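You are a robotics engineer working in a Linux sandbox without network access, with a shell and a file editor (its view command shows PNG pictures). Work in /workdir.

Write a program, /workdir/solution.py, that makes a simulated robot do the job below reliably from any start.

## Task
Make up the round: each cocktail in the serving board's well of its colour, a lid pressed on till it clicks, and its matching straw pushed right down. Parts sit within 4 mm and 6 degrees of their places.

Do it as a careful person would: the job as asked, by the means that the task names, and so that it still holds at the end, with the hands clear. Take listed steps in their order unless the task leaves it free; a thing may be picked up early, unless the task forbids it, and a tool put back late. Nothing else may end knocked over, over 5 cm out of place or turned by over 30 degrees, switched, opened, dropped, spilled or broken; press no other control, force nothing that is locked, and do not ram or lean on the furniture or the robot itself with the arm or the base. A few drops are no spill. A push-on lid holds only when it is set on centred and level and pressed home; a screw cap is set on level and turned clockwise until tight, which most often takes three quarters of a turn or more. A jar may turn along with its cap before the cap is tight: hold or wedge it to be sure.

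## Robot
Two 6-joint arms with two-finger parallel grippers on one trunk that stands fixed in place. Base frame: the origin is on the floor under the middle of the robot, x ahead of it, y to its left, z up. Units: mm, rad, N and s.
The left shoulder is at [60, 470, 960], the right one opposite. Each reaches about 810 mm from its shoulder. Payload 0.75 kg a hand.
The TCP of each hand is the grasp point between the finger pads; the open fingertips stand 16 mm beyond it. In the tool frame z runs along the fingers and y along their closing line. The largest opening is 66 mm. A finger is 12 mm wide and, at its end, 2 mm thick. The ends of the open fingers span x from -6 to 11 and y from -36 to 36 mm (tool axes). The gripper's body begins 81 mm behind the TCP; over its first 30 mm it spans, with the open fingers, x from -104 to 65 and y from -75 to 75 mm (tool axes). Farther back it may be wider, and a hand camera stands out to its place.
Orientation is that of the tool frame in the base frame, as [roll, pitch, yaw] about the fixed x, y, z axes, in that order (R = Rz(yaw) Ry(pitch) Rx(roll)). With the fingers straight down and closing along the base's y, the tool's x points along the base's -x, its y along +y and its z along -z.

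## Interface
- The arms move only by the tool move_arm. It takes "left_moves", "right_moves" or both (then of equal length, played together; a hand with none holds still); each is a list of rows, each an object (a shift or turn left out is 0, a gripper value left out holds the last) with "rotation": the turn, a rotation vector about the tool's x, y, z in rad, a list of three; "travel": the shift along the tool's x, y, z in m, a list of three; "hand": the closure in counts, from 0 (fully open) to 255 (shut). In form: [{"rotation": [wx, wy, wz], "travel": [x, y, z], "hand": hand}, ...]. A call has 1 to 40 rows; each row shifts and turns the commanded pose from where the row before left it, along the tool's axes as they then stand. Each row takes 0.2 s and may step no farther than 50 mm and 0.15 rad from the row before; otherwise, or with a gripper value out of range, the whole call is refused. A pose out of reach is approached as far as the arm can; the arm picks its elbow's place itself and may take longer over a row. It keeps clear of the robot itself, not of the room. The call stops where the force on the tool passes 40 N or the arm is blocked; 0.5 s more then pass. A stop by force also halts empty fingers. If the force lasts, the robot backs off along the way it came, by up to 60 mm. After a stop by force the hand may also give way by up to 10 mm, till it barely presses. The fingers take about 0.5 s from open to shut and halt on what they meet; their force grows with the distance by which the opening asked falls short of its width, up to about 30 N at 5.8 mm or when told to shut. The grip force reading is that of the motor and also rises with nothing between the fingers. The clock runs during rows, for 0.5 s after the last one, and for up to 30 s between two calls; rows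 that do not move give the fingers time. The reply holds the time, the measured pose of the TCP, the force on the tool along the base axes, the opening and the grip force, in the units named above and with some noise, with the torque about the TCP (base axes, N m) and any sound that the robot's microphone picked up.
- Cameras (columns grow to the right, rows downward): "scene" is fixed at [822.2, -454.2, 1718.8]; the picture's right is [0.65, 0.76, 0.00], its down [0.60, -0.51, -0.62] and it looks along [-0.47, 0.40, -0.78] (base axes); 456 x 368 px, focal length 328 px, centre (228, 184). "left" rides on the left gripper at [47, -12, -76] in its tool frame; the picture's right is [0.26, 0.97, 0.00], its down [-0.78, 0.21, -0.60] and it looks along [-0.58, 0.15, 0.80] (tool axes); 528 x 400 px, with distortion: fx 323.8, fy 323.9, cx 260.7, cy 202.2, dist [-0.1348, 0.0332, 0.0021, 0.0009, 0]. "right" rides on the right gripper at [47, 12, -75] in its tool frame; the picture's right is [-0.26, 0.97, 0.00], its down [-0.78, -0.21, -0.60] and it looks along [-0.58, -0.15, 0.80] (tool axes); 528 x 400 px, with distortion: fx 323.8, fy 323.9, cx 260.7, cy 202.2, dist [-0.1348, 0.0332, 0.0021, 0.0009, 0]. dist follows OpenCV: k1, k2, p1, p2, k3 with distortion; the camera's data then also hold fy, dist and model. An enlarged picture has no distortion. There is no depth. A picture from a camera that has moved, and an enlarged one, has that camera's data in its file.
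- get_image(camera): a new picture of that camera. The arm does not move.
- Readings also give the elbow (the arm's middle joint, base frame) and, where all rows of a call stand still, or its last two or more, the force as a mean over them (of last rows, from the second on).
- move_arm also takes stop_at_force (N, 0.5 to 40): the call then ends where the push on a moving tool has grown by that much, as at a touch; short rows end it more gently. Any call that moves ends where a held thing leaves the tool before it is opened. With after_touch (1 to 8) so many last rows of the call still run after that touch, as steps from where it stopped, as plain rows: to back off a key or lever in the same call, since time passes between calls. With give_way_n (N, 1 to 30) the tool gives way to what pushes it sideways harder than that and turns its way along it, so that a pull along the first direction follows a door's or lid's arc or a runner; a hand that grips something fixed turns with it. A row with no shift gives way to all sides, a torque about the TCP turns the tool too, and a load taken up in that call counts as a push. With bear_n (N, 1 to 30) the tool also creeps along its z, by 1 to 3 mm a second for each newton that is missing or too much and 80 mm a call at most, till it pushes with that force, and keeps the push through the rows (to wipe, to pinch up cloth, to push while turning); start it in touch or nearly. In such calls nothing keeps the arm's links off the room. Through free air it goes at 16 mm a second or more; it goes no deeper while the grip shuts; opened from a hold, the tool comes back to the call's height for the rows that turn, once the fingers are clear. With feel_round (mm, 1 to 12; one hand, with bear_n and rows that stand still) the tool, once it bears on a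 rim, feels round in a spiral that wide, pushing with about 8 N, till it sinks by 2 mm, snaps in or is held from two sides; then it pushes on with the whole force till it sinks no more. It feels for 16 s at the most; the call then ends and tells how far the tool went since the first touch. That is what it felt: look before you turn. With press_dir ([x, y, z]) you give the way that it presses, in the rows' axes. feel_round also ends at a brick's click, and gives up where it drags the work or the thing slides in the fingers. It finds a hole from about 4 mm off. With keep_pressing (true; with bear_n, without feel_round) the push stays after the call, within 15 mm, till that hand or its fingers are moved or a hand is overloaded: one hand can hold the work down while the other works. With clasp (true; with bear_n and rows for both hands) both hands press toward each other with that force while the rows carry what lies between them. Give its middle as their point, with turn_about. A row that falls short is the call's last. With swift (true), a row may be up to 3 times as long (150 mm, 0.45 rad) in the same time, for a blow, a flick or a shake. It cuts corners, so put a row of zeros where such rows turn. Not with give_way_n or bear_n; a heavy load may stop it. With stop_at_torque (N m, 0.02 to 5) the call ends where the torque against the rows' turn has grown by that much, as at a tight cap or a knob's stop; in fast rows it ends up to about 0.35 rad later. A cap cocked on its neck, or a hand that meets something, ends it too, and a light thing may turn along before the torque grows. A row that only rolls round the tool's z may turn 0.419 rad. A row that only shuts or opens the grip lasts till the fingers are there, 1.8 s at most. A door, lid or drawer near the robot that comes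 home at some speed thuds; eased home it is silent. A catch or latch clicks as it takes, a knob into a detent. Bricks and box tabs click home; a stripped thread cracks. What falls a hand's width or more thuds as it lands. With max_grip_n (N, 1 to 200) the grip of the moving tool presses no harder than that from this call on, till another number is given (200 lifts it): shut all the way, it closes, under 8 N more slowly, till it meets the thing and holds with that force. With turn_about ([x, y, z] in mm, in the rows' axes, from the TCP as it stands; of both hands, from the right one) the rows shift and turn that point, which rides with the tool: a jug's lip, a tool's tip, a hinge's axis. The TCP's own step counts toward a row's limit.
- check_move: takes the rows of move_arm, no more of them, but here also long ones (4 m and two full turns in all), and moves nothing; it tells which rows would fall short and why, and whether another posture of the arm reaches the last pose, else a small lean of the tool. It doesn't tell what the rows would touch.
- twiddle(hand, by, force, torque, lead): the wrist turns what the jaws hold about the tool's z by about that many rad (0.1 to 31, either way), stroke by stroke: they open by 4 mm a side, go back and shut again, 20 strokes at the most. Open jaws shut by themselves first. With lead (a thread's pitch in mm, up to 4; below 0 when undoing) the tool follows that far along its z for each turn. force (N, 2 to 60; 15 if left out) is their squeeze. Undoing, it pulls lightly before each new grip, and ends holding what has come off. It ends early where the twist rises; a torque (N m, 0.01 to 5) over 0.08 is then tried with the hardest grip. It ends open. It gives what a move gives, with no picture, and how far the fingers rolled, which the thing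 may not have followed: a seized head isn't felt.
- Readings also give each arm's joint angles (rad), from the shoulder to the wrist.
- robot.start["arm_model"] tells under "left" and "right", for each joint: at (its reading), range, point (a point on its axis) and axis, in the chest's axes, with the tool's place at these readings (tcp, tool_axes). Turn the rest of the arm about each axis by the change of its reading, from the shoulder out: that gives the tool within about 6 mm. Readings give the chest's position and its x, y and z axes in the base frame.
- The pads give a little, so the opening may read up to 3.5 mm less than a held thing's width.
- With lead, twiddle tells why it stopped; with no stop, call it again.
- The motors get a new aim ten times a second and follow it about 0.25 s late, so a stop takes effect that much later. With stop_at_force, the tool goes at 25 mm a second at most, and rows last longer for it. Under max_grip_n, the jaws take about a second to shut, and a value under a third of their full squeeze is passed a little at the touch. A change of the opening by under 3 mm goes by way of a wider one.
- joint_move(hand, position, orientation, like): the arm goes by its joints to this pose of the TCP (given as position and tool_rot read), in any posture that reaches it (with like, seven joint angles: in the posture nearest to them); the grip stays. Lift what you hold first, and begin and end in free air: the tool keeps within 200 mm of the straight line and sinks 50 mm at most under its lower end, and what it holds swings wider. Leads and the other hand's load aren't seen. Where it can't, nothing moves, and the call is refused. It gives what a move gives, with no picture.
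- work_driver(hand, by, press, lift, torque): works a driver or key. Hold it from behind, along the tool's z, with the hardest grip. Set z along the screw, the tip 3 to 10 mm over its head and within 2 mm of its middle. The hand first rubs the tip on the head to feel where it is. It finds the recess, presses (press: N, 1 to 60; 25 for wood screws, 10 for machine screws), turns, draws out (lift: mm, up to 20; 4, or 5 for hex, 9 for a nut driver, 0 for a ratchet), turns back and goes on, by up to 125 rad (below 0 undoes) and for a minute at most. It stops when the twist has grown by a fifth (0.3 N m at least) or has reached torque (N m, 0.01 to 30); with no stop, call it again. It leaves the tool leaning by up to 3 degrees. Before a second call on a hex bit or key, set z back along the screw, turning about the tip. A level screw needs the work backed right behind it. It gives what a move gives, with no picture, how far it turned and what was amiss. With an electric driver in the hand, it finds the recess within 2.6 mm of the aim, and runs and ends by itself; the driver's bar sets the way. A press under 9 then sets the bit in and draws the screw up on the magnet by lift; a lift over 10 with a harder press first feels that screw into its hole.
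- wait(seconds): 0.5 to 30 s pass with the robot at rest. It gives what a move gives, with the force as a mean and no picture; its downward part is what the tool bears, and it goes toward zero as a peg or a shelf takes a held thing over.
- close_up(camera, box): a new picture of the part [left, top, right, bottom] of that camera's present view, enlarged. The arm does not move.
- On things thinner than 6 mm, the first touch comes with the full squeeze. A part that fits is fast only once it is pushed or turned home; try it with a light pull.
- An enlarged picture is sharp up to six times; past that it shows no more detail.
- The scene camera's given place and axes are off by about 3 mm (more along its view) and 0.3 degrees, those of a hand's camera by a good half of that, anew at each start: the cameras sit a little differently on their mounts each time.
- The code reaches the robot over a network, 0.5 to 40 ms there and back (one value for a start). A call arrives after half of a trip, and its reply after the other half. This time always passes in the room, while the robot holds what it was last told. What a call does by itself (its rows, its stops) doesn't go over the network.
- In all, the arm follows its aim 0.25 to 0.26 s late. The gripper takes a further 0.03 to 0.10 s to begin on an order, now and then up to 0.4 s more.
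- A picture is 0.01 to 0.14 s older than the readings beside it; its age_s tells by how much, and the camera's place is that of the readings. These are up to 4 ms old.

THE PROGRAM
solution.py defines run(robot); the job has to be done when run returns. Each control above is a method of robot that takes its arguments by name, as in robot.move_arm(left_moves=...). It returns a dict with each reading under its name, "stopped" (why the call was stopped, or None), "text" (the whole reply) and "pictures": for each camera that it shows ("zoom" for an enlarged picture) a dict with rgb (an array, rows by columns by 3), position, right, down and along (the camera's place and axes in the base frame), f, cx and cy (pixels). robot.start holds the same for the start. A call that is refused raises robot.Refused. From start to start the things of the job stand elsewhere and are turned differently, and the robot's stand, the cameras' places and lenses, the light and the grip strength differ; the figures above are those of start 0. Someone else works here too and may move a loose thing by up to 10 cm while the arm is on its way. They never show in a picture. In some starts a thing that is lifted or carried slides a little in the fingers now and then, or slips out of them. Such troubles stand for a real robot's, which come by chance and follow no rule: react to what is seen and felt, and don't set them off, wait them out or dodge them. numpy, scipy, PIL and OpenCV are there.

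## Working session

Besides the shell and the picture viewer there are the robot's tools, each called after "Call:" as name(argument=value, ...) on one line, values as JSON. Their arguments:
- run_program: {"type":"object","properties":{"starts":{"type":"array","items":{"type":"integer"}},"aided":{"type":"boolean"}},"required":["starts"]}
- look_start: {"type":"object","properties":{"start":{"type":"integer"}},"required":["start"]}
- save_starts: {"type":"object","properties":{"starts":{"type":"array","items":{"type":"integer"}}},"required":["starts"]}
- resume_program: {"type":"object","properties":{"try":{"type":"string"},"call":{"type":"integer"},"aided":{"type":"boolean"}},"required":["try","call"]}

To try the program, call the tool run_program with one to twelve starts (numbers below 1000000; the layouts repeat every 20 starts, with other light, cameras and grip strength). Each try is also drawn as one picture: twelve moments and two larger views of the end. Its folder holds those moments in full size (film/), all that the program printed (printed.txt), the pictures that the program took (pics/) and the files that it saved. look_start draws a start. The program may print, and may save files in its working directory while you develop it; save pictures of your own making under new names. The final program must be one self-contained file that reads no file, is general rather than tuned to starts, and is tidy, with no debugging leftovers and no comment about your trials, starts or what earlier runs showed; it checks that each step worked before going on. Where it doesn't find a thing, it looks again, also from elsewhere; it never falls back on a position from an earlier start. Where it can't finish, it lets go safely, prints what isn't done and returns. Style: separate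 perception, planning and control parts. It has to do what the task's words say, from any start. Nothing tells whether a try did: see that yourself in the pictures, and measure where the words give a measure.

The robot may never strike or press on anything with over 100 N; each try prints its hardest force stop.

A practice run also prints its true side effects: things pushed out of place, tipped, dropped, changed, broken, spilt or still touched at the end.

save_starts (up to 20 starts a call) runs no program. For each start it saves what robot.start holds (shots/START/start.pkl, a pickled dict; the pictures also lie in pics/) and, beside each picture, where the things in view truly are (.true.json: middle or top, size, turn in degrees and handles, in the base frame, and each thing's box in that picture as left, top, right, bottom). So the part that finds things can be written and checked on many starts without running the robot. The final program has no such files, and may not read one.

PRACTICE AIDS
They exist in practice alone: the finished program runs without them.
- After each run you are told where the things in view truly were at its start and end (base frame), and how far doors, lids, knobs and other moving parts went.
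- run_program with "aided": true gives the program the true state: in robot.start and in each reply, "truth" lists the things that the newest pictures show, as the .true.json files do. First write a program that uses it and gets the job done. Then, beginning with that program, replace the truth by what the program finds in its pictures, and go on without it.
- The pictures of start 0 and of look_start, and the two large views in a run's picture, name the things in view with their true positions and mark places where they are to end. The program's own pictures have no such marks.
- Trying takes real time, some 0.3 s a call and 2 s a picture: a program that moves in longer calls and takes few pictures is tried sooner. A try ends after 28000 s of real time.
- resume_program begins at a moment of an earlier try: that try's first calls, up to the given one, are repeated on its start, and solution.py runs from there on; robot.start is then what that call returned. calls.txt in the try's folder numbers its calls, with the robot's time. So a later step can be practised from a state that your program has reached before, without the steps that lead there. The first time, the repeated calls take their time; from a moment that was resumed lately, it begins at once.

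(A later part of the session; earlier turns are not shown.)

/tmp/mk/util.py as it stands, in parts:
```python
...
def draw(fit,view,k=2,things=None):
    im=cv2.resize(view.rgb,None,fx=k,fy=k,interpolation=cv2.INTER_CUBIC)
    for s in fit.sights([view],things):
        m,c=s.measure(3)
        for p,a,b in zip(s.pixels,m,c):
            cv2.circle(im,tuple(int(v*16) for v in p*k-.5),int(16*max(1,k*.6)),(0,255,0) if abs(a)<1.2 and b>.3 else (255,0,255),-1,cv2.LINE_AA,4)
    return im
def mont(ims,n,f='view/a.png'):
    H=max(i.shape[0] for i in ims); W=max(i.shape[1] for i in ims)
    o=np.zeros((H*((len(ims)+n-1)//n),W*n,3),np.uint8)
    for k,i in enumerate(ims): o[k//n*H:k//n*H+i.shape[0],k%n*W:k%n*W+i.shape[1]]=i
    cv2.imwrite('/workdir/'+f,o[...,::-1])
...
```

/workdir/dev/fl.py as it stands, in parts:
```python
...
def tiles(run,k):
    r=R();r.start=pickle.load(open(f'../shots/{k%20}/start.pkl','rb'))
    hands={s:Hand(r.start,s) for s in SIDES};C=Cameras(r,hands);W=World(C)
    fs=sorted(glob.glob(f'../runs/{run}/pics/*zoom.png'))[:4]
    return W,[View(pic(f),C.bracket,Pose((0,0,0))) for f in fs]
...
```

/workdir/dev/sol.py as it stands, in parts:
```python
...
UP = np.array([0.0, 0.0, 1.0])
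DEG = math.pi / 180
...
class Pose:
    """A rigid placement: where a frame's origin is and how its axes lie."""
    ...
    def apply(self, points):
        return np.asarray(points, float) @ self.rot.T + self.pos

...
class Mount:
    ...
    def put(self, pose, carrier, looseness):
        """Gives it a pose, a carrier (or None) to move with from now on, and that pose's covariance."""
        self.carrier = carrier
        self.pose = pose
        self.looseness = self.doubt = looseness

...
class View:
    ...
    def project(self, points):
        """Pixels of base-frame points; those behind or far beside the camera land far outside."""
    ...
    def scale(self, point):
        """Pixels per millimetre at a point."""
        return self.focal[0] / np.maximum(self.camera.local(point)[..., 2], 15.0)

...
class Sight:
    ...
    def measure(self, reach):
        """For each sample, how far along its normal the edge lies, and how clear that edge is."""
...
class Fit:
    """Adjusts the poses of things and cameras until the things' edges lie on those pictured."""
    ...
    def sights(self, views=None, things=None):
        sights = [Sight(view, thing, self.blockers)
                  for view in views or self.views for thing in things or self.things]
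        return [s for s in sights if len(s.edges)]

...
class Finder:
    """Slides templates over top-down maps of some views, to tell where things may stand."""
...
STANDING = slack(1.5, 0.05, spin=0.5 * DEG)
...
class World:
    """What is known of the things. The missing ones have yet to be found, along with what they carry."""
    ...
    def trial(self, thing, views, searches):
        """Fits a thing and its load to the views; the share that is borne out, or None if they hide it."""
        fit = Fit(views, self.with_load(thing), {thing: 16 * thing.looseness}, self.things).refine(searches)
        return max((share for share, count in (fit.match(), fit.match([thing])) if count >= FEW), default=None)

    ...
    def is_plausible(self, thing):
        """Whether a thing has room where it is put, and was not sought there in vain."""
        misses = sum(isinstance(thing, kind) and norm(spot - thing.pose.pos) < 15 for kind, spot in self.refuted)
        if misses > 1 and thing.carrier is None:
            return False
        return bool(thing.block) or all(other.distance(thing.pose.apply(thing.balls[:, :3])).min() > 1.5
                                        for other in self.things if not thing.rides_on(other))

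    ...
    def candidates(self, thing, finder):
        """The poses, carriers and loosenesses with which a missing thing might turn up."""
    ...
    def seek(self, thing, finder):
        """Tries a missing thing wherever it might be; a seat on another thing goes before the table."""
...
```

```bash
cd /workdir/dev; cat fl.py; cat > st.py <<'E'
from fl import *
for run in sys.argv[1:]:
    C,V=tiles(run,int(run.split('start')[1])%20)
    W=World(C) if isinstance(C,Cameras) else C
    F=Finder(V)
    for t in W.all[:2]: W.seek(t,F)
    for t in W.straws.values():
        o=[]
        for pose,carrier,loose in W.candidates(t,F):
            t.put(pose,carrier,loose);l0=max(map(t.likeness,V));s=W.trial(t,V,(10,4)) or 0;l=max(map(t.likeness,V))
            if max(s,l,l0)>.3:o.append(f"{'S' if carrier else 'L'} l0={l0:.2f} s={s:.2f} l={l:.2f} ok={W.is_plausible(t)} d={(t.pose.pos-pose.pos).round()} ln={t.pose.lean/DEG:.0f}")
        print(run,t,*o,sep=' | ');t.put(Pose((0,0,0)),None,STANDING);W.seek(t,F)
E
python st.py 024_start52 024_start46 023_start34
```

```text
from pl import *
import os
from PIL import Image
class R: pass
def pic(f):
    d=json.load(open(f[:-4]+'.json'));d['rgb']=np.array(Image.open(f).convert('RGB'));return d
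def tiles(run,k):
    r=R();r.start=pickle.load(open(f'../shots/{k%20}/start.pkl','rb'))
    hands={s:Hand(r.start,s) for s in SIDES};C=Cameras(r,hands);W=World(C)
    fs=sorted(glob.glob(f'../runs/{run}/pics/*zoom.png'))[:4]
    return W,[View(pic(f),C.bracket,Pose((0,0,0))) for f in fs]
if __name__=='__main__':
  for run in sys.argv[1:]:
    k=int(run.split('start')[1]);W,V=tiles(run,k);W.survey(V);F=Finder(V)
    o=[]
    for t in [W.lids[0],*W.cups.values(),*W.straws.values()]:
        st=(t.pose,t.carrier,t.looseness);W.lose(t);sc=[]
        for c in W.candidates(t,F):
            t.put(*c)
            if W.is_plausible(t,F):
                s=W.trial(t,V,(10,4)) or 0
                if W.is_plausible(t,F): sc.append((round(s,2),int(norm(t.pose.pos-st[0].pos))))
        t.put(*st);W.missing.discard(t);o.append(f'{t}:{sorted(sc)[::-1][:3]}')
    print(run,*o)
024_start52 | purple straw | S l0=0.00 s=0.38 l=0.00 ok=True d=[-7. -3.  0.] ln=0 | S l0=1.00 s=0.52 l=1.00 ok=True d=[ 1. -0. -0.] ln=1 | S l0=0.00 s=0.98 l=0.00 ok=True d=[ 0.  0. -1.] ln=1 | L l0=0.97 s=0.92 l=1.00 ok=True d=[ 3.  2. -0.] ln=89 | L l0=0.97 s=0.92 l=1.00 ok=True d=[ 4. -2. -2.] ln=92
024_start52 | red straw | S l0=0.00 s=0.89 l=0.00 ok=True d=[-0.  0. -1.] ln=0 | S l0=0.00 s=0.44 l=0.00 ok=True d=[-7. -3. -0.] ln=0 | S l0=1.00 s=0.89 l=1.00 ok=True d=[ 1.  0. -1.] ln=1 | L l0=1.00 s=0.93 l=0.98 ok=True d=[ 3.  1. -0.] ln=91 | L l0=1.00 s=0.88 l=1.00 ok=True d=[ 5. -2. -0.] ln=88
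024_start52 | yellow straw | S l0=0.83 s=0.89 l=0.82 ok=True d=[-1. -0. -1.] ln=1 | S l0=0.00 s=0.44 l=0.00 ok=True d=[-7. -3.  0.] ln=0 | S l0=0.00 s=0.44 l=0.00 ok=True d=[-7. -3. -0.] ln=0 | L l0=0.96 s=0.92 l=0.98 ok=True d=[-2. -1. -0.] ln=90 | L l0=0.91 s=0.84 l=0.91 ok=True d=[-3. -1. -0.] ln=91
024_start52 | teal straw | S l0=0.00 s=0.38 l=0.00 ok=True d=[6. 2. 0.] ln=0 | S l0=1.00 s=1.00 l=1.00 ok=True d=[-0.  0. -1.] ln=1 | L l0=1.00 s=0.89 l=0.95 ok=True d=[ 2. -1. -1.] ln=91 | L l0=1.00 s=0.92 l=1.00 ok=True d=[ 1. -2. -0.] ln=88
024_start46 | purple straw | S l0=0.00 s=0.52 l=0.85 ok=True d=[ 7. 11.  0.] ln=1 | S l0=1.00 s=0.81 l=1.00 ok=True d=[ 0. -0. -0.] ln=1 | S l0=0.00 s=0.71 l=0.85 ok=True d=[-7. -9.  0.] ln=1 | S l0=0.00 s=0.82 l=0.00 ok=True d=[-0.  0. -0.] ln=0 | L l0=1.00 s=0.52 l=1.00 ok=True d=[-5.  2.  1.] ln=89 | L l0=0.81 s=0.53 l=0.90 ok=False d=[-3.  4.  1.] ln=90
024_start46 | red straw | S l0=0.00 s=0.86 l=0.00 ok=True d=[ 0. -0.  0.] ln=0 | S l0=0.00 s=0.44 l=0.01 ok=True d=[-4. -6. -0.] ln=1 | S l0=1.00 s=0.98 l=1.00 ok=True d=[ 0.  0. -1.] ln=1 | L l0=1.00 s=0.86 l=1.00 ok=True d=[ 6.  1. -0.] ln=89 | L l0=0.98 s=0.86 l=1.00 ok=True d=[2. 4. 1.] ln=89
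024_start46 | yellow straw | S l0=0.99 s=0.60 l=0.99 ok=True d=[ 0. -1.  0.] ln=1 | S l0=0.00 s=0.42 l=0.01 ok=True d=[-6. -7.  0.] ln=3 | L l0=0.91 s=0.45 l=0.97 ok=True d=[-4.  1.  1.] ln=90 | L l0=0.95 s=0.30 l=0.95 ok=True d=[0. 0. 0.] ln=90
024_start46 | teal straw | S l0=0.00 s=0.46 l=0.00 ok=True d=[ 4.  6. -0.] ln=0 | S l0=1.00 s=0.83 l=1.00 ok=True d=[ 1.  1. -0.] ln=1 | L l0=0.99 s=0.65 l=1.00 ok=True d=[ 3. -3. -1.] ln=89 | L l0=0.96 s=0.71 l=0.96 ok=False d=[2. 3. 0.] ln=90
023_start34 | purple straw | S l0=0.00 s=0.41 l=0.00 ok=True d=[-8. -2.  0.] ln=0 | S l0=1.00 s=0.60 l=1.00 ok=True d=[ 0. -0. -0.] ln=2 | S l0=0.00 s=0.77 l=0.00 ok=True d=[ 1.  0. -0.] ln=1 | L l0=0.84 s=0.73 l=0.81 ok=False d=[-1. -0. -0.] ln=91 | L l0=0.78 s=0.53 l=0.82 ok=True d=[ 3.  1. -0.] ln=91
023_start34 | red straw | S l0=0.00 s=0.71 l=0.00 ok=True d=[-1.  0. -0.] ln=0 | S l0=0.00 s=0.44 l=0.00 ok=True d=[-7. -1.  0.] ln=0 | S l0=1.00 s=0.48 l=1.00 ok=True d=[-1. -1. -0.] ln=2 | L l0=0.90 s=0.53 l=0.88 ok=False d=[ 2.  0. -0.] ln=90 | L l0=0.45 s=0.60 l=0.50 ok=False d=[-0.  3.  0.] ln=88
023_start34 | yellow straw | S l0=1.00 s=0.81 l=1.00 ok=True d=[-0.  0. -0.] ln=0 | S l0=0.00 s=0.44 l=0.00 ok=True d=[-8. -1.  0.] ln=0 | S l0=0.00 s=0.33 l=0.00 ok=True d=[-2. -0.  0.] ln=0 | L l0=0.74 s=0.91 l=0.65 ok=False d=[ 3. -5. -1.] ln=91 | L l0=0.82 s=0.23 l=0.82 ok=True d=[1. 3. 0.] ln=90
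023_start34 | teal straw | S l0=1.00 s=0.61 l=1.00 ok=True d=[ 0. -0. -0.] ln=2 | S l0=0.00 s=0.44 l=0.00 ok=True d=[ 7.  1. -0.] ln=0 | L l0=0.81 s=0.71 l=0.80 ok=False d=[ 2.  0. -0.] ln=91 | L l0=0.80 s=0.51 l=0.80 ok=True d=[-1. -0. -0.] ln=91
```

```bash
cd /workdir/dev; python - <<'E'
from fl import *
ims=[]
for run,c in (('024_start52','purple'),('023_start34','red'),('024_start46','yellow')):
    W,V=tiles(run,int(run.split('start')[1])%20);F=Finder(V)
    for t in W.all[:2]: W.seek(t,F)
    t=W.straws[c]
    for pose,carrier,loose in W.candidates(t,F)[:4]:
        t.put(pose,carrier,loose)
        if max(map(t.likeness,V))>.8:
            print(W.trial(t,V,(10,4)))
            f=Fit(V,[t],{t:t.looseness},W.things)
            for s in f.sights():
                m,cl=s.measure(3);print(len(m),'scale %.2f'%s.scale.mean());print(' miss',m[::2]);print(' clar',cl[::2])
            v=V[3];im=draw(f,v,5);p=(v.project(t.pose.apply(UP*85))*5).astype(int);ims.append(im[max(p[1]-300,0):p[1]+300,p[0]-150:p[0]+150])
mont(ims,3)
E
```

```text
0.5245901639344263
61 scale 0.78
 miss [ 0.1  0.   0.2  0.1  0.   0.   0.1  0.1  0.   0.1  0.1  0.1  0.1  0.   1.2  1.4  1.4  1.4  1.4  1.3  1.5  1.4  1.4  1.3  1.4  1.4  1.4 -1.4 -0.   0.   0. ]
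 clar [1.  1.  1.  1.  1.  1.  1.  1.  1.  1.  1.  1.  1.  1.  1.  1.  1.  1.  1.  1.  1.  1.  1.  1.  1.  1.  1.  0.8 0.9 0.9 0.9]
61 scale 0.89
 miss [ 0.  -0.   0.2  0.   0.   0.   0.1  0.1  0.1  0.  -0.  -0.  -0.  -0.   1.4  1.5  1.3  1.4  1.5  1.3  1.4  1.4  1.4  1.6  1.5  1.5  1.4 -1.3 -0.1  0.   0.1]
 clar [1.  1.  1.  1.  1.  1.  1.  1.  1.  1.  1.  1.  1.  1.  1.  1.  1.  1.  1.  1.  1.  1.  1.  1.  1.  1.  1.  0.7 0.9 1.  0.9]
0.48412698412698413
63 scale 0.87
 miss [ 0.7  1.3  1.3  1.3  1.6  2.1  1.9  1.8  1.8  1.8  1.9  2.   1.9  1.9 -0.   0.5  0.1  0.   1.   0.3  0.3  0.1  0.2  0.1  0.  -0.  -0.  -0.   1.4  0.1  0.6 -1.3]
 clar [0.2 0.7 0.9 0.9 0.9 1.  1.  1.  1.  1.  1.  1.  1.  1.  0.1 0.8 0.9 0.9 0.9 1.  1.  1.  1.  1.  1.  1.  1.  1.  0.8 0.8 0.3 0. ]
63 scale 0.94
 miss [ 1.9  2.   1.5  1.4  1.7  2.2  1.9  2.   2.   2.   2.   1.9  2.   2.  -0.8  0.1 -0.4 -0.4  0.7  0.1  0.1  0.1  0.  -0.   0.   0.  -0.1 -0.   1.5 -0.2  0.9  2.6]
 clar [0.1 0.7 0.9 1.  0.9 1.  1.  1.  1.  1.  1.  1.  1.  1.  0.2 0.8 0.9 0.9 0.9 1.  1.  1.  1.  1.  1.  1.  1.  1.  0.8 0.9 0.3 0.2]
0.5952380952380952
63 scale 0.75
 miss [-3.  -0.   0.8 -0.1 -0.1 -0.4 -0.2 -0.2 -0.2 -0.2 -0.2 -0.3 -0.3 -0.2 -3.5 -3.5 -0.2 -1.1 -1.8 -1.7 -1.6 -1.6 -1.5 -1.4 -1.4 -1.6 -0.7 -0.4 -0.4 -0.   0.2 -0.1]
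 clar [0.  0.  0.9 1.  1.  1.  1.  1.  1.  1.  1.  1.  1.  1.  0.  0.  0.7 1.  1.  1.  1.  1.  1.  1.  1.  1.  1.  1.  1.  1.  1.  1. ]
63 scale 0.77
 miss [-3.  -3.   0.8  0.  -0.  -0.1 -0.1 -0.1 -0.  -0.1 -0.3 -0.3 -0.2 -0.2 -3.5 -3.5  0.3 -1.5 -1.5 -1.5 -1.4 -1.6 -1.6 -1.6 -1.3 -1.3 -0.7 -0.5 -0.5  0.1  0.3 -0. ]
 clar [0.  0.  0.9 1.  1.  1.  1.  1.  1.  1.  1.  1.  1.  1.  0.  0.  0.3 1.  1.  1.  1.  1.  1.  1.  1.  1.  1.  1.  1.  1.  1.  1. ]
```

View /workdir/view/a.png

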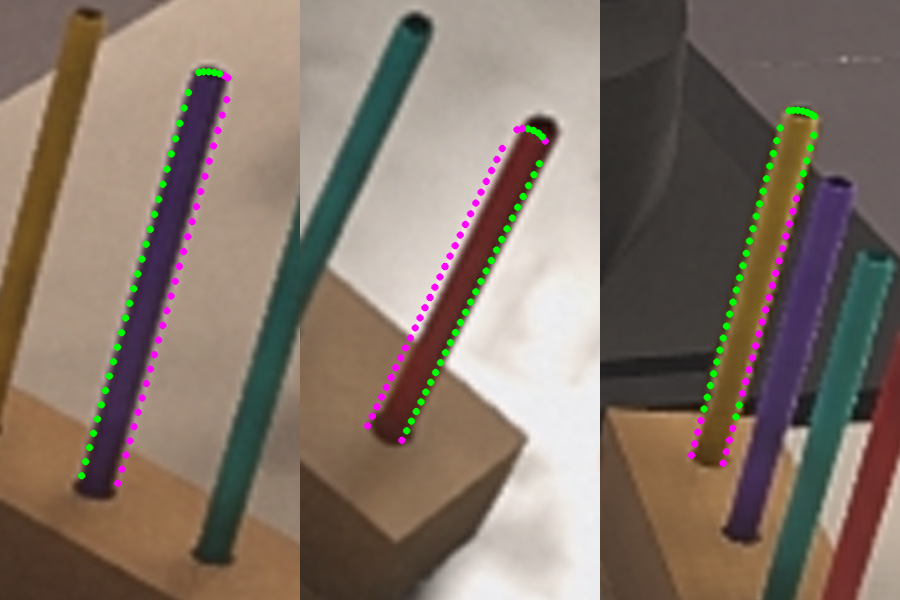

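```bash
cd /workdir; ls; wc -l src/*.py; ls runs 2>/dev/null | tail
```

```text
dev
pics
runs
shots
solution.py
src
src_v2
src_v3
src_v4
start0
view
   189 src/a_head.py
   580 src/b_vision.py
   140 src/c_hand.py
   321 src/d_find.py
   381 src/f_plan.py
   110 src/g_control.py
   374 src/h_job.py
  2095 total
024_start41
024_start45
024_start46
024_start47
024_start48
024_start49
024_start50
024_start51
024_start52
024_start53
```

```bash
cd /workdir; cat src/a_head.py src/b_vision.py
```

```text
"""Make up a round of cocktails: cups into their wells, lids pressed on, straws pushed down.

The file has four parts: geometry, perception, planning and control; the job at the end
ties them together. Lengths are in mm, angles in rad, all in the base frame.
"""
import itertools
import math
from collections import Counter
from contextlib import suppress
from dataclasses import dataclass, replace

import cv2
import numpy as np
from scipy.linalg import block_diag
from scipy.spatial.distance import cdist
from scipy.spatial.transform import Rotation

# ======================================================================================
# Geometry
# ======================================================================================

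UP = np.array([0.0, 0.0, 1.0])
DEG = math.pi / 180
SIDES = ("left", "right")

TABLE_Z = 850.0
BOARD_SIZE = (344.0, 100.0, 28.0)
WELL_PITCH, WELL_OFFSET, WELL_RADIUS, WELL_FLOOR = 86.1, 11.2, 25.5, 6.0
LABEL_SIZE, LABEL_OFFSET, LABEL_RISE = (64.3, 22.3), -33.8, 0.6
CUP_HEIGHT, CUP_RIM_RADIUS, CUP_FOOT_RADIUS = 78.0, 30.4, 22.5
DRINK_FLOOR, DRINK_LEVEL, DRINK_RADII = 2.5, 58.5, (21.3, 26.8)
LID_RADIUS, LID_SKIRT, LID_HEIGHT, SPOUT_RADIUS, SPOUT_MOUTH = 34.0, 9.1, 24.3, 9.15, 6.4
STRAW_LENGTH, STRAW_RADIUS = 140.0, 4.0
LID_HOME, STRAW_HOME = 72.3, 4.0  # heights of their feet above the cup's foot
STAND_SIZE, STAND_PITCH, STAND_FLOOR = (144.0, 44.0, 40.0), 34.0, 6.0

FULL_GAP = 66.0
# Corners of the open finger on the tool's +y side, from its back over the tip to its front.
FINGER_CORNERS = ((14.7, 46.1, -14.0), (8.15, 33.4, 17.2), (-1.75, 33.0, 16.0), (-17.45, 37.15, -30.0))
# Cuts across a finger: z, the least and the greatest x, and its thickness.
FINGER_SLICES = ((14, -3, 9, 3), (10, -4, 10, 5), (4, -6, 11, 8), (-3, -8, 13, 11), (-12, -12, 15, 15),
                 (-24, -16, 18, 21), (-39, -20, 21, 26), (-57, -26, 26, 28))


def unit(v):
    v = np.asarray(v, float)
    return v / np.maximum(np.linalg.norm(v, axis=-1, keepdims=True), 1e-12)


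def norm(v):
    return float(np.linalg.norm(v))


def rotation(vector):
    return cv2.Rodrigues(np.asarray(vector, float))[0]


def rotation_vector(matrix):
    return Rotation.from_matrix(matrix).as_rotvec()


def turn_between(a, b):
    """The rotation vector of the shortest turn that takes direction a to direction b."""
    cross = np.cross(unit(a), unit(b))
    return unit(cross) * math.atan2(norm(cross), float(unit(a) @ unit(b)))


def heading(angle):
    return np.array([math.cos(angle), math.sin(angle), 0.0])


def bearing(v):
    return math.atan2(v[1], v[0])


def flat(v):
    return np.asarray(v, float) * [1, 1, 0]


class Pose:
    """A rigid placement: where a frame's origin is and how its axes lie."""

    def __init__(self, pos, rot=None):
        self.pos = np.array(pos, float)
        self.rot = np.eye(3) if rot is None else np.array(rot, float)

    def __matmul__(self, other):
        return Pose(self.apply(other.pos), self.rot @ other.rot)

    def apply(self, points):
        return np.asarray(points, float) @ self.rot.T + self.pos

    def local(self, points):
        return (np.asarray(points, float) - self.pos) @ self.rot

    def inverse(self):
        return Pose(-self.rot.T @ self.pos, self.rot.T)

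    def moved(self, shift=(0, 0, 0), turn=(0, 0, 0), about=None):
        """This pose turned about a point (its own origin by default), then shifted."""
        about = self.pos if about is None else np.asarray(about, float)
        spin = rotation(turn)
        return Pose(about + spin @ (self.pos - about) + shift, spin @ self.rot)

    def step_to(self, other):
        """The shift and the turn, as six numbers, that take this pose to the other."""
        return np.r_[other.pos - self.pos, rotation_vector(other.rot @ self.rot.T)]

    @property
    def axis(self):
        return self.rot[:, 2]

    @property
    def lean(self):
        return math.acos(min(1.0, max(-1.0, self.rot[2, 2])))

    @property
    def lies(self):
        return self.lean > 45 * DEG

    def toward(self, other, share):
        step = self.step_to(other) * share
        return self.moved(step[:3], step[3:])


def skew(v):
    return np.cross(np.eye(3), v)


def hand_axes(azimuth, tilt):
    """Tool axes whose fingers point down, raised by the tilt toward the azimuth, and close level."""
    return rotation(UP * azimuth) @ rotation([0, math.pi - tilt, 0])


def azimuth_of(tool):
    return bearing(np.cross(tool.rot[:, 1], UP))


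def first(option):
    return option[0]


class Linkage:
    """The geometry of an arm: waist, shoulder, elbow, and a wrist that rolls, bends and rolls."""

    AXES = np.eye(3)[[2, 1, 1, 2, 1, 2]]

    def __init__(self, start, side):
        model = start["arm_model"][side]
        shoulder, elbow, wrist = np.array(model["point"])[[1, 3, 5]]
        chest = Pose(start["chest position"], Rotation.from_matrix(np.transpose(start["chest axes"])).as_matrix())
        self.base = chest @ Pose(shoulder)
        self.upper, self.fore, self.hand = norm(elbow - shoulder), norm(wrist - elbow), norm(model["tcp"] - wrist)
        self.limits = np.delete(model["range"], 2, 0)
        crank = turn_between(UP, elbow - shoulder) @ model["axis"][1] - model["at"][1]
        self.limits[1:3] += [[crank], [-crank]]

    def frames(self, joints):
        """The frame at the far end of each joint's link; the last is the tool's."""
        frames = [self.base]
        for axis, angle, length in zip(self.AXES, joints, (0, self.upper, self.fore, 0, self.hand, 0)):
            turn = rotation(axis * angle)
            frames.append(frames[-1] @ Pose(turn[:, 2] * length, turn))
        return frames[1:]

    def tool(self, joints):
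        return self.frames(joints)[-1]

    def jacobian(self, joints):
        frames = self.frames(joints)
        axes = np.array([frame.rot @ axis for frame, axis in zip(frames, self.AXES)])
        pivots = np.array([frame.pos for frame in [self.base] + frames[:-1]])
        return np.hstack([np.cross(axes, frames[-1].pos - pivots), axes]).T

    def spare_reach(self, pose):
        return self.upper + self.fore - norm(pose.pos - self.hand * pose.axis - self.base.pos)

    def joints(self, pose):
        """The joint angles for a tool pose, with the elbow up and the wrist bent forward."""
        local = self.base.inverse() @ pose
        wrist = local.pos - self.hand * local.axis
        elbow = math.acos(np.clip((wrist @ wrist - self.upper ** 2 - self.fore ** 2)
                                  / (2 * self.upper * self.fore), -1, 1))
        shoulder = (math.atan2(norm(wrist[:2]), wrist[2])
                    - math.atan2(self.fore * math.sin(elbow), self.upper + self.fore * math.cos(elbow)))
        rest = (rotation(UP * bearing(wrist)) @ rotation([0, shoulder + elbow, 0])).T @ local.rot
        return np.array([bearing(wrist), shoulder, elbow, bearing(rest[:, 2]),
                         math.acos(np.clip(rest[2, 2], -1, 1)), math.atan2(rest[2, 1], -rest[2, 0])])

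# ======================================================================================
# Perception: pictures, shapes and the fitting of one to the other
# ======================================================================================

# Lab chroma (a, b) of the four drinks, their labels and straws, and of the wood.
CHROMA = {"purple": (30.0, -36.0), "red": (42.0, 20.0), "yellow": (4.0, 48.0), "teal": (-28.0, -2.0)}
WOOD = (10.0, 24.0)
COLOURS = tuple(CHROMA)


def slack(shift=0.0, rise=None, lean=0.0, spin=None):
    """A pose's covariance from the spreads of its level shift, height, lean and turn about the vertical."""
    rise, spin = shift if rise is None else rise, lean if spin is None else spin
    return np.diag(np.maximum([shift, shift, rise, lean, lean, spin], [1e-3] * 3 + [1e-5] * 3) ** 2)


class Mount:
    """Anything whose pose a fit may adjust. It may ride on another; it turns about its pivot."""

    def __init__(self, pose, pivot=(0, 0, 0)):
        self.carrier = None
        self.seat = pose
        self.pivot = np.array(pivot, float)
        self.looseness = self.doubt = slack()

    @property
    def pose(self):
        return self.placed(self.seat)

    @pose.setter
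    def pose(self, pose):
        self.seat = self.carrier.pose.inverse() @ pose if self.carrier else pose

    @property
    def middle(self):
        return self.pose.apply(self.pivot)

    def placed(self, seat):
        return self.carrier.pose @ seat if self.carrier else seat

    def put(self, pose, carrier, looseness):
        """Gives it a pose, a carrier (or None) to move with from now on, and that pose's covariance."""
        self.carrier = carrier
        self.pose = pose
        self.looseness = self.doubt = looseness

    def learn(self, doubt):
        """Takes over the doubt that a fit has left; some of the looseness always remains."""
        self.doubt = doubt + 0.05 * self.looseness

    def rides_on(self, mount):
        return mount is self or (self.carrier is not None and self.carrier.rides_on(mount))


class View:
    """A picture whose camera rides on a mount (a hand, or the scene camera's bracket)."""

    def __init__(self, picture, mount, read_pose):
        axes = np.column_stack([picture[k] for k in ("right", "down", "along")])
        camera = Pose(picture["position"], Rotation.from_matrix(axes).as_matrix())
        self.mount = mount
        self.offset = read_pose.inverse() @ camera
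        self.focal = np.array([picture["f"], picture.get("fy", picture["f"])], float)
        self.centre = np.array([picture["cx"], picture["cy"]], float)
        self.dist = picture.get("dist")
        self.rgb = np.ascontiguousarray(picture["rgb"])
        self.size = np.array(self.rgb.shape[1::-1], float)
        self.lab = cv2.cvtColor(self.rgb.astype(np.float32) / 255, cv2.COLOR_RGB2LAB)
        self.screen = np.full(self.rgb.shape[:2], np.inf, np.float32)
        self._slopes = {}
        self._tints = {}

    @property
    def camera(self):
        return self.mount.pose @ self.offset

    def project(self, points):
        """Pixels of base-frame points; those behind or far beside the camera land far outside."""
        local = self.camera.local(points)
        plane = local[..., :2] / np.maximum(local[..., 2:], 1e-3)
        wild = (np.abs(plane).max(-1) > 1.6) | (local[..., 2] < 15)
        plane = np.where(wild[..., None], 1.6, plane)
        if self.dist is not None:
            k1, k2, p1, p2, k3 = self.dist
            x, y = plane[..., 0], plane[..., 1]
            r2 = x * x + y * y
            gain = 1 + r2 * (k1 + r2 * (k2 + r2 * k3))
            plane = np.stack([x * gain + 2 * p1 * x * y + p2 * (r2 + 2 * x * x),
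                              y * gain + p1 * (r2 + 2 * y * y) + 2 * p2 * x * y], -1)
        return np.where(wild[..., None], -1e4, plane * self.focal + self.centre)

    def shows(self, pixels, margin=2.0):
        return np.all((pixels > margin) & (pixels < self.size - margin), -1)

    def cover(self, balls):
        """Notes how far away balls (x, y, z, radius) of the arms are, where they are in the picture."""
        balls = balls[np.argsort(-self.camera.local(balls[:, :3])[:, 2])]
        local, depth = self.camera.local(balls[:, :3]), np.full_like(self.screen, np.inf)
        turn = np.linspace(0, 2 * math.pi, 16, endpoint=False)[:, None]
        for ball, centre in zip(balls, local):
            if centre[2] > 15 and norm(centre) > 1.2 * ball[3]:
                across = unit(np.cross(centre, [0, 1, 0]))
                circle = np.cos(turn) * across + np.sin(turn) * np.cross(unit(centre), across)
                outline = self.project(self.camera.apply(centre + ball[3] * circle))
                outline = outline[outline[:, 0] > -1e4]
                if len(outline) > 2:
                    cv2.fillConvexPoly(depth, outline.round().astype(np.int32), centre[2] - ball[3])
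        self.screen = np.minimum(self.screen, depth)

    def screened(self, points):
        """Which points are hidden behind an arm."""
        column, row = np.clip(self.project(points), 0, self.size - 1).astype(int).reshape(-1, 2).T
        return self.camera.local(points)[..., 2].ravel() > self.screen[row, column]

    def scale(self, point):
        """Pixels per millimetre at a point."""
        return self.focal[0] / np.maximum(self.camera.local(point)[..., 2], 15.0)

    def sample(self, image, pixels):
        """Bilinear samples of an image of this view, for pixels of shape (n, m, 2)."""
        return cv2.remap(image, (pixels - 0.5).astype(np.float32), None, cv2.INTER_LINEAR,
                         borderMode=cv2.BORDER_CONSTANT)

    def at(self, image, points):
        """Samples of an image of this view at base-frame points."""
        return self.sample(image, self.project(points)[None])[0]

    def slopes(self, blur):
        """The picture's Lab gradients across and down, as the height of a sharp step."""
        if blur not in self._slopes:
            soft = cv2.GaussianBlur(self.lab, (0, 0), blur)
            gain = 2.5 * math.hypot(blur, 0.9) / 8
            self._slopes[blur] = [cv2.Sobel(soft, -1, *d, scale=gain) for d in ((1, 0), (0, 1))]
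        return self._slopes[blur]

    def tint(self, colour):
        """How surely each pixel has one of the drinks' colours, or that of wood: 0 to 1."""
        if colour not in self._tints:
            soft = cv2.GaussianBlur(self.lab, (0, 0), 0.7)
            light, chroma = soft[..., 0], soft[..., 1] + 1j * soft[..., 2]
            wanted = complex(*CHROMA.get(colour, WOOD))
            off = np.abs(np.angle(chroma / wanted)) / DEG
            vivid = np.abs(chroma) / (light + 16)
            wide, least = {"purple": (24, 0.30), "red": (24, 0.30), "teal": (45, 0.13),
                           "yellow": (12, 0.33), "wood": (16, 0.24)}[colour]
            sure = np.clip((wide - off) / 6 + 0.5, 0, 1) * np.clip((vivid / least - 1) * 3 + 0.5, 0, 1)
            self._tints[colour] = (sure * (light > 7)).astype(np.float32)
        return self._tints[colour]


class Edges:
    """Sample points along a shape's edges.

    contrast: the change of Lab colour expected on crossing toward `inward` (zeros: any change);
    band: half the width of a line that has an edge on either side (0: a single edge).
    """

    FIELDS = ("points", "along", "inward", "contrast", "band")

    def __init__(self, points, along, inward, contrast=(0, 0, 0), band=0.0):
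        self.points = np.asarray(points, float)
        self.along, self.inward, self.contrast = (
            np.broadcast_to(np.asarray(v, float), self.points.shape) for v in (along, inward, contrast))
        self.band = np.broadcast_to(np.asarray(band, float), len(self.points))

    def __len__(self):
        return len(self.points)

    def pick(self, keep):
        return Edges(*(getattr(self, f)[keep] for f in self.FIELDS))

    def placed(self, pose):
        return Edges(pose.apply(self.points), self.along @ pose.rot.T, self.inward @ pose.rot.T,
< truncated lines 363-475 >
...in self.cones + self.clear
                for z in np.linspace(heights[0] + 4, heights[1] - 4, 1 + int(np.ptp(heights) / 10))
                for radius in [np.interp(z, heights, radii)]]
        return np.column_stack([np.vstack(rims), np.full(sum(map(len, rims)), 4.0)])

    def distance(self, points):
        """How far points are from the thing's bulk; negative inside it."""
        points = self.pose.local(points)
        beyond = [np.abs(points - UP * self.block[2] / 2) - np.divide(self.block, 2)] if self.block else []
        for radii, heights in self.cones + self.clear:
            beyond.append(np.column_stack([
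                np.hypot(points[:, 0], points[:, 1]) - np.interp(points[:, 2], heights, radii),
                np.maximum(heights[0] - points[:, 2], points[:, 2] - heights[1])]))
        return np.min([np.linalg.norm(np.maximum(b, 0), axis=1) + np.minimum(b.max(1), 0) for b in beyond], 0)


class Board(Thing):
    """The serving board: x runs along its row of wells, the labels lie on its -y side."""

    block = BOARD_SIZE
    SLOTS = (np.arange(4) - 1.5) * WELL_PITCH

    def __init__(self, pose, order=COLOURS):
        super().__init__(pose)
        self.arrange(order)

    def arrange(self, order):
        """Sets the colours of the wells, in their order along x."""
        self.order = tuple(order)
        top = BOARD_SIZE[2]
        parts = [rectangle((0, 0), BOARD_SIZE, top, 12.0, contrast=toward(WOOD))]
        for x, colour in zip(self.SLOTS, self.order):
            parts.append(rectangle((x, LABEL_OFFSET), LABEL_SIZE, top + LABEL_RISE, 6.0,
                                   contrast=toward(CHROMA[colour], WOOD)))
            parts.append(ring(WELL_RADIUS, top, 24, (x, WELL_OFFSET)))
        self.edges = Edges.join(parts)

    def outline(self, eye):
        outer = np.abs(np.abs(self.edges.points[:, :2]) - np.array(BOARD_SIZE[:2]) / 2).min(1) < 0.1
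        facing = ((eye - self.edges.points) * self.edges.inward).sum(1) < 0
        contrast = np.where((outer & facing)[:, None], [1.0, 0, 0], self.edges.contrast)
        return Edges(self.edges.points, self.edges.along, self.edges.inward, contrast)

    def well(self, colour):
        """The middle of a well's floor, in the board's frame."""
        return np.array([self.SLOTS[self.order.index(colour)], WELL_OFFSET, WELL_FLOOR])


class Stand(Thing):
    """The straws' stand: x runs along its row of holes."""

    block = STAND_SIZE
    SLOTS = (np.arange(4) - 1.5) * STAND_PITCH

    def outline(self, eye):
        top = rectangle((0, 0), STAND_SIZE, STAND_SIZE[2], 6.0, contrast=toward(WOOD))
        foot = rectangle((0, 0), STAND_SIZE, 0.0, 6.0, contrast=toward(WOOD))
        facing = -(unit(eye - top.points) * top.inward).sum(1)
        top.contrast = np.where(facing[:, None] > 0, 0.0, top.contrast)
        foot.inward = np.broadcast_to(UP, foot.points.shape)
        return Edges.join([top, foot.pick(facing > 0.15)])


class Cup(Thing):
    cones = (((CUP_FOOT_RADIUS - 1.5, DRINK_RADII[1]), (DRINK_FLOOR, DRINK_LEVEL)),)
    clear = (((CUP_FOOT_RADIUS, CUP_RIM_RADIUS), (0.0, CUP_HEIGHT)),)

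    def likeness(self, view):
        return view.at(view.tint(self.colour), self.pose.apply(ring(16, DRINK_LEVEL, 12).points)).mean()

    def outline(self, eye):
        look = {"contrast": toward(CHROMA[self.colour])}
        near = bearing(eye)
        foot = ring(DRINK_RADII[0], DRINK_FLOOR, 12, middle=near, spread=1.1, **look)
        foot.inward = foot.inward + UP
        return Edges.join([
            ring(CUP_RIM_RADIUS - 1, CUP_HEIGHT - 1, 72, band=1.15),
            ring(DRINK_RADII[1], DRINK_LEVEL, 16, middle=near + math.pi, spread=1.3, **look),
            flanks(eye, DRINK_RADII, (DRINK_FLOOR, DRINK_LEVEL), 14, **look), foot])


class Lid(Thing):
    cones = (((LID_RADIUS,) * 2, (0.0, LID_SKIRT)), ((SPOUT_RADIUS,) * 2, (LID_SKIRT, LID_HEIGHT)))

    def likeness(self, view):
        """Unlike glassware, it is an even disc with a dark mouth."""
        mouth, disc = (view.at(view.lab, self.pose.apply(ring(radius, z, 24).points))[:, 0]
                       for radius, z in ((2, LID_HEIGHT), (24, LID_SKIRT)))
        light = np.median(disc)
        return float(mouth.mean() < 0.66 * light and np.median(np.abs(disc - light)) < 0.06 * light)

    def outline(self, eye):
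        near = bearing(eye)
        return Edges.join([
            ring(LID_RADIUS, LID_SKIRT, 64),
            ring(LID_RADIUS, 0.0, 20, middle=near, spread=1.3),
            flanks(eye, (LID_RADIUS,) * 2, (1.0, LID_SKIRT - 1), 2),
            ring(SPOUT_RADIUS, LID_HEIGHT, 16),
            ring(SPOUT_MOUTH, LID_HEIGHT, 16, contrast=(-1, 0, 0)),
            ring(SPOUT_RADIUS, LID_SKIRT, 8, middle=near, spread=1.3),
            flanks(eye, (SPOUT_RADIUS,) * 2, (LID_SKIRT + 1, LID_HEIGHT - 1), 4)])


class Straw(Thing):
    cones = (((STRAW_RADIUS,) * 2, (0.0, STRAW_LENGTH)),)

    def likeness(self, view):
        return view.at(view.tint(self.colour), self.pose.apply(np.linspace(42, 137, 20)[:, None] * UP)).mean()

    def outline(self, eye):
        look = {"contrast": toward(CHROMA[self.colour])}
        near = bearing(eye)
        foot = ring(STRAW_RADIUS, 0.0, 7, middle=near + math.pi * (eye[2] < 0), spread=1.0, **look)
        top = ring(STRAW_RADIUS, STRAW_LENGTH, 7, middle=near + math.pi * (eye[2] > STRAW_LENGTH),
                   spread=1.0, **look)
        foot.inward, top.inward = np.broadcast_to(UP, (7, 3)), np.broadcast_to(-UP, (7, 3))
        return Edges.join([flanks(eye, (STRAW_RADIUS,) * 2, (2.0, STRAW_LENGTH - 2), 36, **look), foot, top])


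class Fingers(Thing):
    """A hand's open fingers, in its tool frame."""

    def outline(self, eye):
        parts = []
        for flip in ((1, 1, 1), (1, -1, 1)):
            corners = np.multiply(FINGER_CORNERS, flip)
            inward = np.multiply(((-1, 0, 0), (0, 0, -1), (0, 1, 0)), flip)
            parts += [segment(*line, contrast=(-1, 0, 0)) for line in zip(corners, corners[1:], (20, 10, 24), inward)]
        return Edges.join(parts)


class Sight:
    """The edges of one thing that one view should show, and their search in the picture."""

    def __init__(self, view, thing, blockers):
        self.view, self.thing = view, thing
        eye = view.camera.pos
        edges = thing.outline(thing.pose.local(eye)).placed(thing.pose)
        edges = edges.pick(view.shows(view.project(edges.points), 3))
        hidden = thing.hides(edges.points, eye, -0.5) | view.screened(edges.points)
        for other in blockers:
            if other is not thing and not hidden.all():
                hidden |= other.hides(edges.points, eye, 1.0)
        self.edges = edges.pick(~hidden)
        self.pixels = view.project(self.edges.points)
        self.tangent = unit(view.project(self.edges.points + 0.05 * self.edges.along) - self.pixels)
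        normal = self.tangent[:, ::-1] * [1, -1]
        inward = view.project(self.edges.points + 0.05 * self.edges.inward) - self.pixels
        self.normal = normal * np.where((normal * inward).sum(1) < 0, -1, 1)[:, None]
        self.scale = view.scale(self.edges.points)
        self.band = self.edges.band * self.scale

    def strength(self, pixels, blur):
        """How strong an edge of the expected kind there is at pixels (samples, tries, 2)."""
        across, down = self.view.slopes(blur)
        known = self.edges.contrast.any(1)[:, None]

        def step(at):
            gx, gy = self.view.sample(across, at), self.view.sample(down, at)
            change = gx * self.normal[:, None, :1] + gy * self.normal[:, None, 1:]
            along = gx * self.tangent[:, None, :1] + gy * self.tangent[:, None, 1:]
            weights = np.array([1.0, 0.6, 0.6])
            height = np.where(known, (change * self.edges.contrast[:, None]).sum(-1),
                              np.linalg.norm(change * weights, axis=-1))
            return np.maximum(height - 0.6 * np.linalg.norm(along * weights, axis=-1), 0)

        if not self.band.any():
            return step(pixels)
        apart = np.where(self.band > 0, np.maximum(self.band, 1.1 * blur + 0.3), 0)
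        apart = (self.normal * apart[:, None])[:, None]
        return np.sqrt(step(pixels - apart) * step(pixels + apart))

    def measure(self, reach):
        """For each sample, how far along its normal the edge lies, and how clear that edge is."""
        blur = 0.8 if reach < 5 else 1.3
        reach = round(2 * reach) / 2
        offsets = np.arange(-reach - 0.5, reach + 0.6, 0.5)
        line = self.pixels[:, None] + offsets[None, :, None] * self.normal[:, None]
        profile = sum(self.strength(line + k * self.tangent[:, None], blur) for k in (-1.2, 0, 1.2)) / 3
        before, at, after = profile[:, :-2], profile[:, 1:-1], profile[:, 2:]
        clarity = np.where((at > before) & (at >= after), at ** 2 / (at ** 2 + 3.0 ** 2), 0)
        best = (clarity * at ** 0.3 * np.exp(-0.5 * (offsets[1:-1] / (0.6 * reach)) ** 2)).argmax(1)
        index = np.arange(len(best)), best
        bend = np.minimum(before[index] - 2 * at[index] + after[index], -1e-6)
        between = np.clip(0.5 * (before[index] - after[index]) / bend, -1, 1)
        return offsets[1:-1][best] + 0.5 * between, clarity[index]

    def scan(self, radius):
        """Shifts in the picture within a radius, and how many samples each lays on an edge."""
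        stride = 1.0 if radius <= 10 else 1.5 if radius <= 24 else 3.0
        line = np.arange(-(radius // stride), radius // stride + 1) * stride
        shifts = np.stack(np.meshgrid(line, line), -1).reshape(-1, 2)
        shifts = shifts[np.linalg.norm(shifts, axis=1) <= radius]
        strength = self.strength(self.pixels[:, None] + shifts[None], 1.3 if stride < 2 else 2.0)
        nearness = 1 - 0.15 * (np.linalg.norm(shifts, axis=1) / radius) ** 2
        return shifts, (strength / (strength + 5.0)).sum(0) * nearness

    def measure_whole(self, reach):
        """Like measure, but with the outline shifted as one piece."""
        shifts, score = self.scan(reach)
        clarity = (score.max() - np.median(score)) / max(len(self.edges), 30)
        return self.normal @ shifts[score.argmax()], np.full(len(self.edges), 3 * clarity ** 2)

    def gradient(self, mount):
        """How the samples move along their normals as a mount shifts and turns."""
        sign = int(self.thing.rides_on(mount)) - int(self.view.mount.rides_on(mount))
        if not sign:
            return np.zeros((len(self.edges), 6))
        pull = np.column_stack([((self.view.project(self.edges.points + 0.01 * e) - self.pixels)
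                                 * self.normal).sum(1) / 0.01 for e in np.eye(3)])
        return sign * np.hstack([pull, np.cross(self.edges.points - mount.middle, pull)])


class Fit:
    """Adjusts the poses of things and cameras until the things' edges lie on those pictured."""

    def __init__(self, views, things, free, blockers=()):
        self.views, self.things, self.free = list(views), list(things), dict(free)
        self.blockers = self.things + [b for b in blockers if b not in self.things]
        self.start = {mount: mount.seat for mount in self.free}
        self.prior = dict(self.start)
        self.doubt = dict(self.free)

    def sights(self, views=None, things=None):
        sights = [Sight(view, thing, self.blockers)
                  for view in views or self.views for thing in things or self.things]
        return [s for s in sights if len(s.edges)]

    def undo(self):
        for mount, seat in self.start.items():
            mount.seat = seat

    def keep(self):
        for mount, doubt in self.doubt.items():
            mount.learn(doubt)

    def drift(self, mount):
        """How far the fit has shifted and turned a mount on its carrier."""
        before = mount.placed(self.prior[mount])
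        return np.r_[mount.middle - before.apply(mount.pivot), before.step_to(mount.pose)[3:]]

    def refine(self, searches=(), reaches=(2.5, 1.8, 1.2, 0.8, 0.6)):
        """Seeks whole outlines within each of the searches, then single edges within each reach (mm)."""
        for search in searches:
            self.adjust(Sight.measure_whole, search)
        for reach in reaches:
            self.adjust(Sight.measure, reach)
        return self

    def adjust(self, measure, reach):
        """One round of measuring the edges and of robust least squares."""
        mounts = list(self.free)
        stiffness = block_diag(*(np.linalg.inv(self.free[m]) for m in mounts))
        table = [np.zeros((0, len(stiffness) + 3))]
        for sight in self.sights():
            pixels = float(np.clip(reach * np.median(sight.scale), 2.0, 60.0))
            miss, clarity = measure(sight, pixels)
            weight = clarity / (0.7 ** 2 + (0.25 * sight.scale) ** 2)
            table.append(np.column_stack([*map(sight.gradient, mounts), miss, weight, np.full(len(miss), pixels)]))
        table = np.vstack(table)
        rows, (misses, weights, widths) = table[:, :-3], table[:, -3:].T
        drift = np.concatenate([self.drift(m) for m in mounts])
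        step = np.zeros(len(stiffness))
        for share in (1.0, 0.5, 0.3, 0.3):
            trust = weights / (1 + ((misses - rows @ step) / (share * widths)) ** 2) ** 2
            doubt = np.linalg.inv((rows.T * trust) @ rows + stiffness)
            step = doubt @ ((rows.T * trust) @ misses - stiffness @ drift)
        for i, mount in enumerate(mounts):
            own = slice(6 * i, 6 * i + 6)
            mount.pose = mount.pose.moved(step[own][:3], step[own][3:], mount.middle)
            self.doubt[mount] = doubt[own, own]

    def match(self, things=None, views=None):
        """The share of the expected edge samples that the pictures bear out, and their number."""
        found = [np.zeros(0)]
        for sight in self.sights(views, things):
            miss, clarity = sight.measure(3)
            found.append((np.abs(miss) < 1.0 + 0.2 * np.minimum(sight.scale, 5)) & (clarity > 0.3))
        found = np.concatenate(found)
        return (float(found.mean()) if len(found) else 0.0), len(found)

    def aim(self, view, radius, rolls):
        """Coarse search: swings the view's mount until the things are roughly in place."""
        start, camera, tries = view.mount.pose, view.camera, [(0.0, view.mount.pose)]
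        for roll in rolls:
            rolled = view.mount.pose = start.moved(turn=camera.axis * roll, about=camera.pos)
            sights = self.sights([view])
            if sights:
                shifts, scores = zip(*(sight.scan(radius) for sight in sights))
                score = sum(scores) / max(sum(len(sight.edges) for sight in sights), 20)
                across, down = shifts[0][score.argmax()]
                swing = view.camera.rot @ [down, -across, 0] / view.focal[0]
                tries.append((score.max(), rolled.moved(turn=swing, about=camera.pos)))
        view.mount.pose = max(tries, key=lambda t: t[0])[1]
        return self
```

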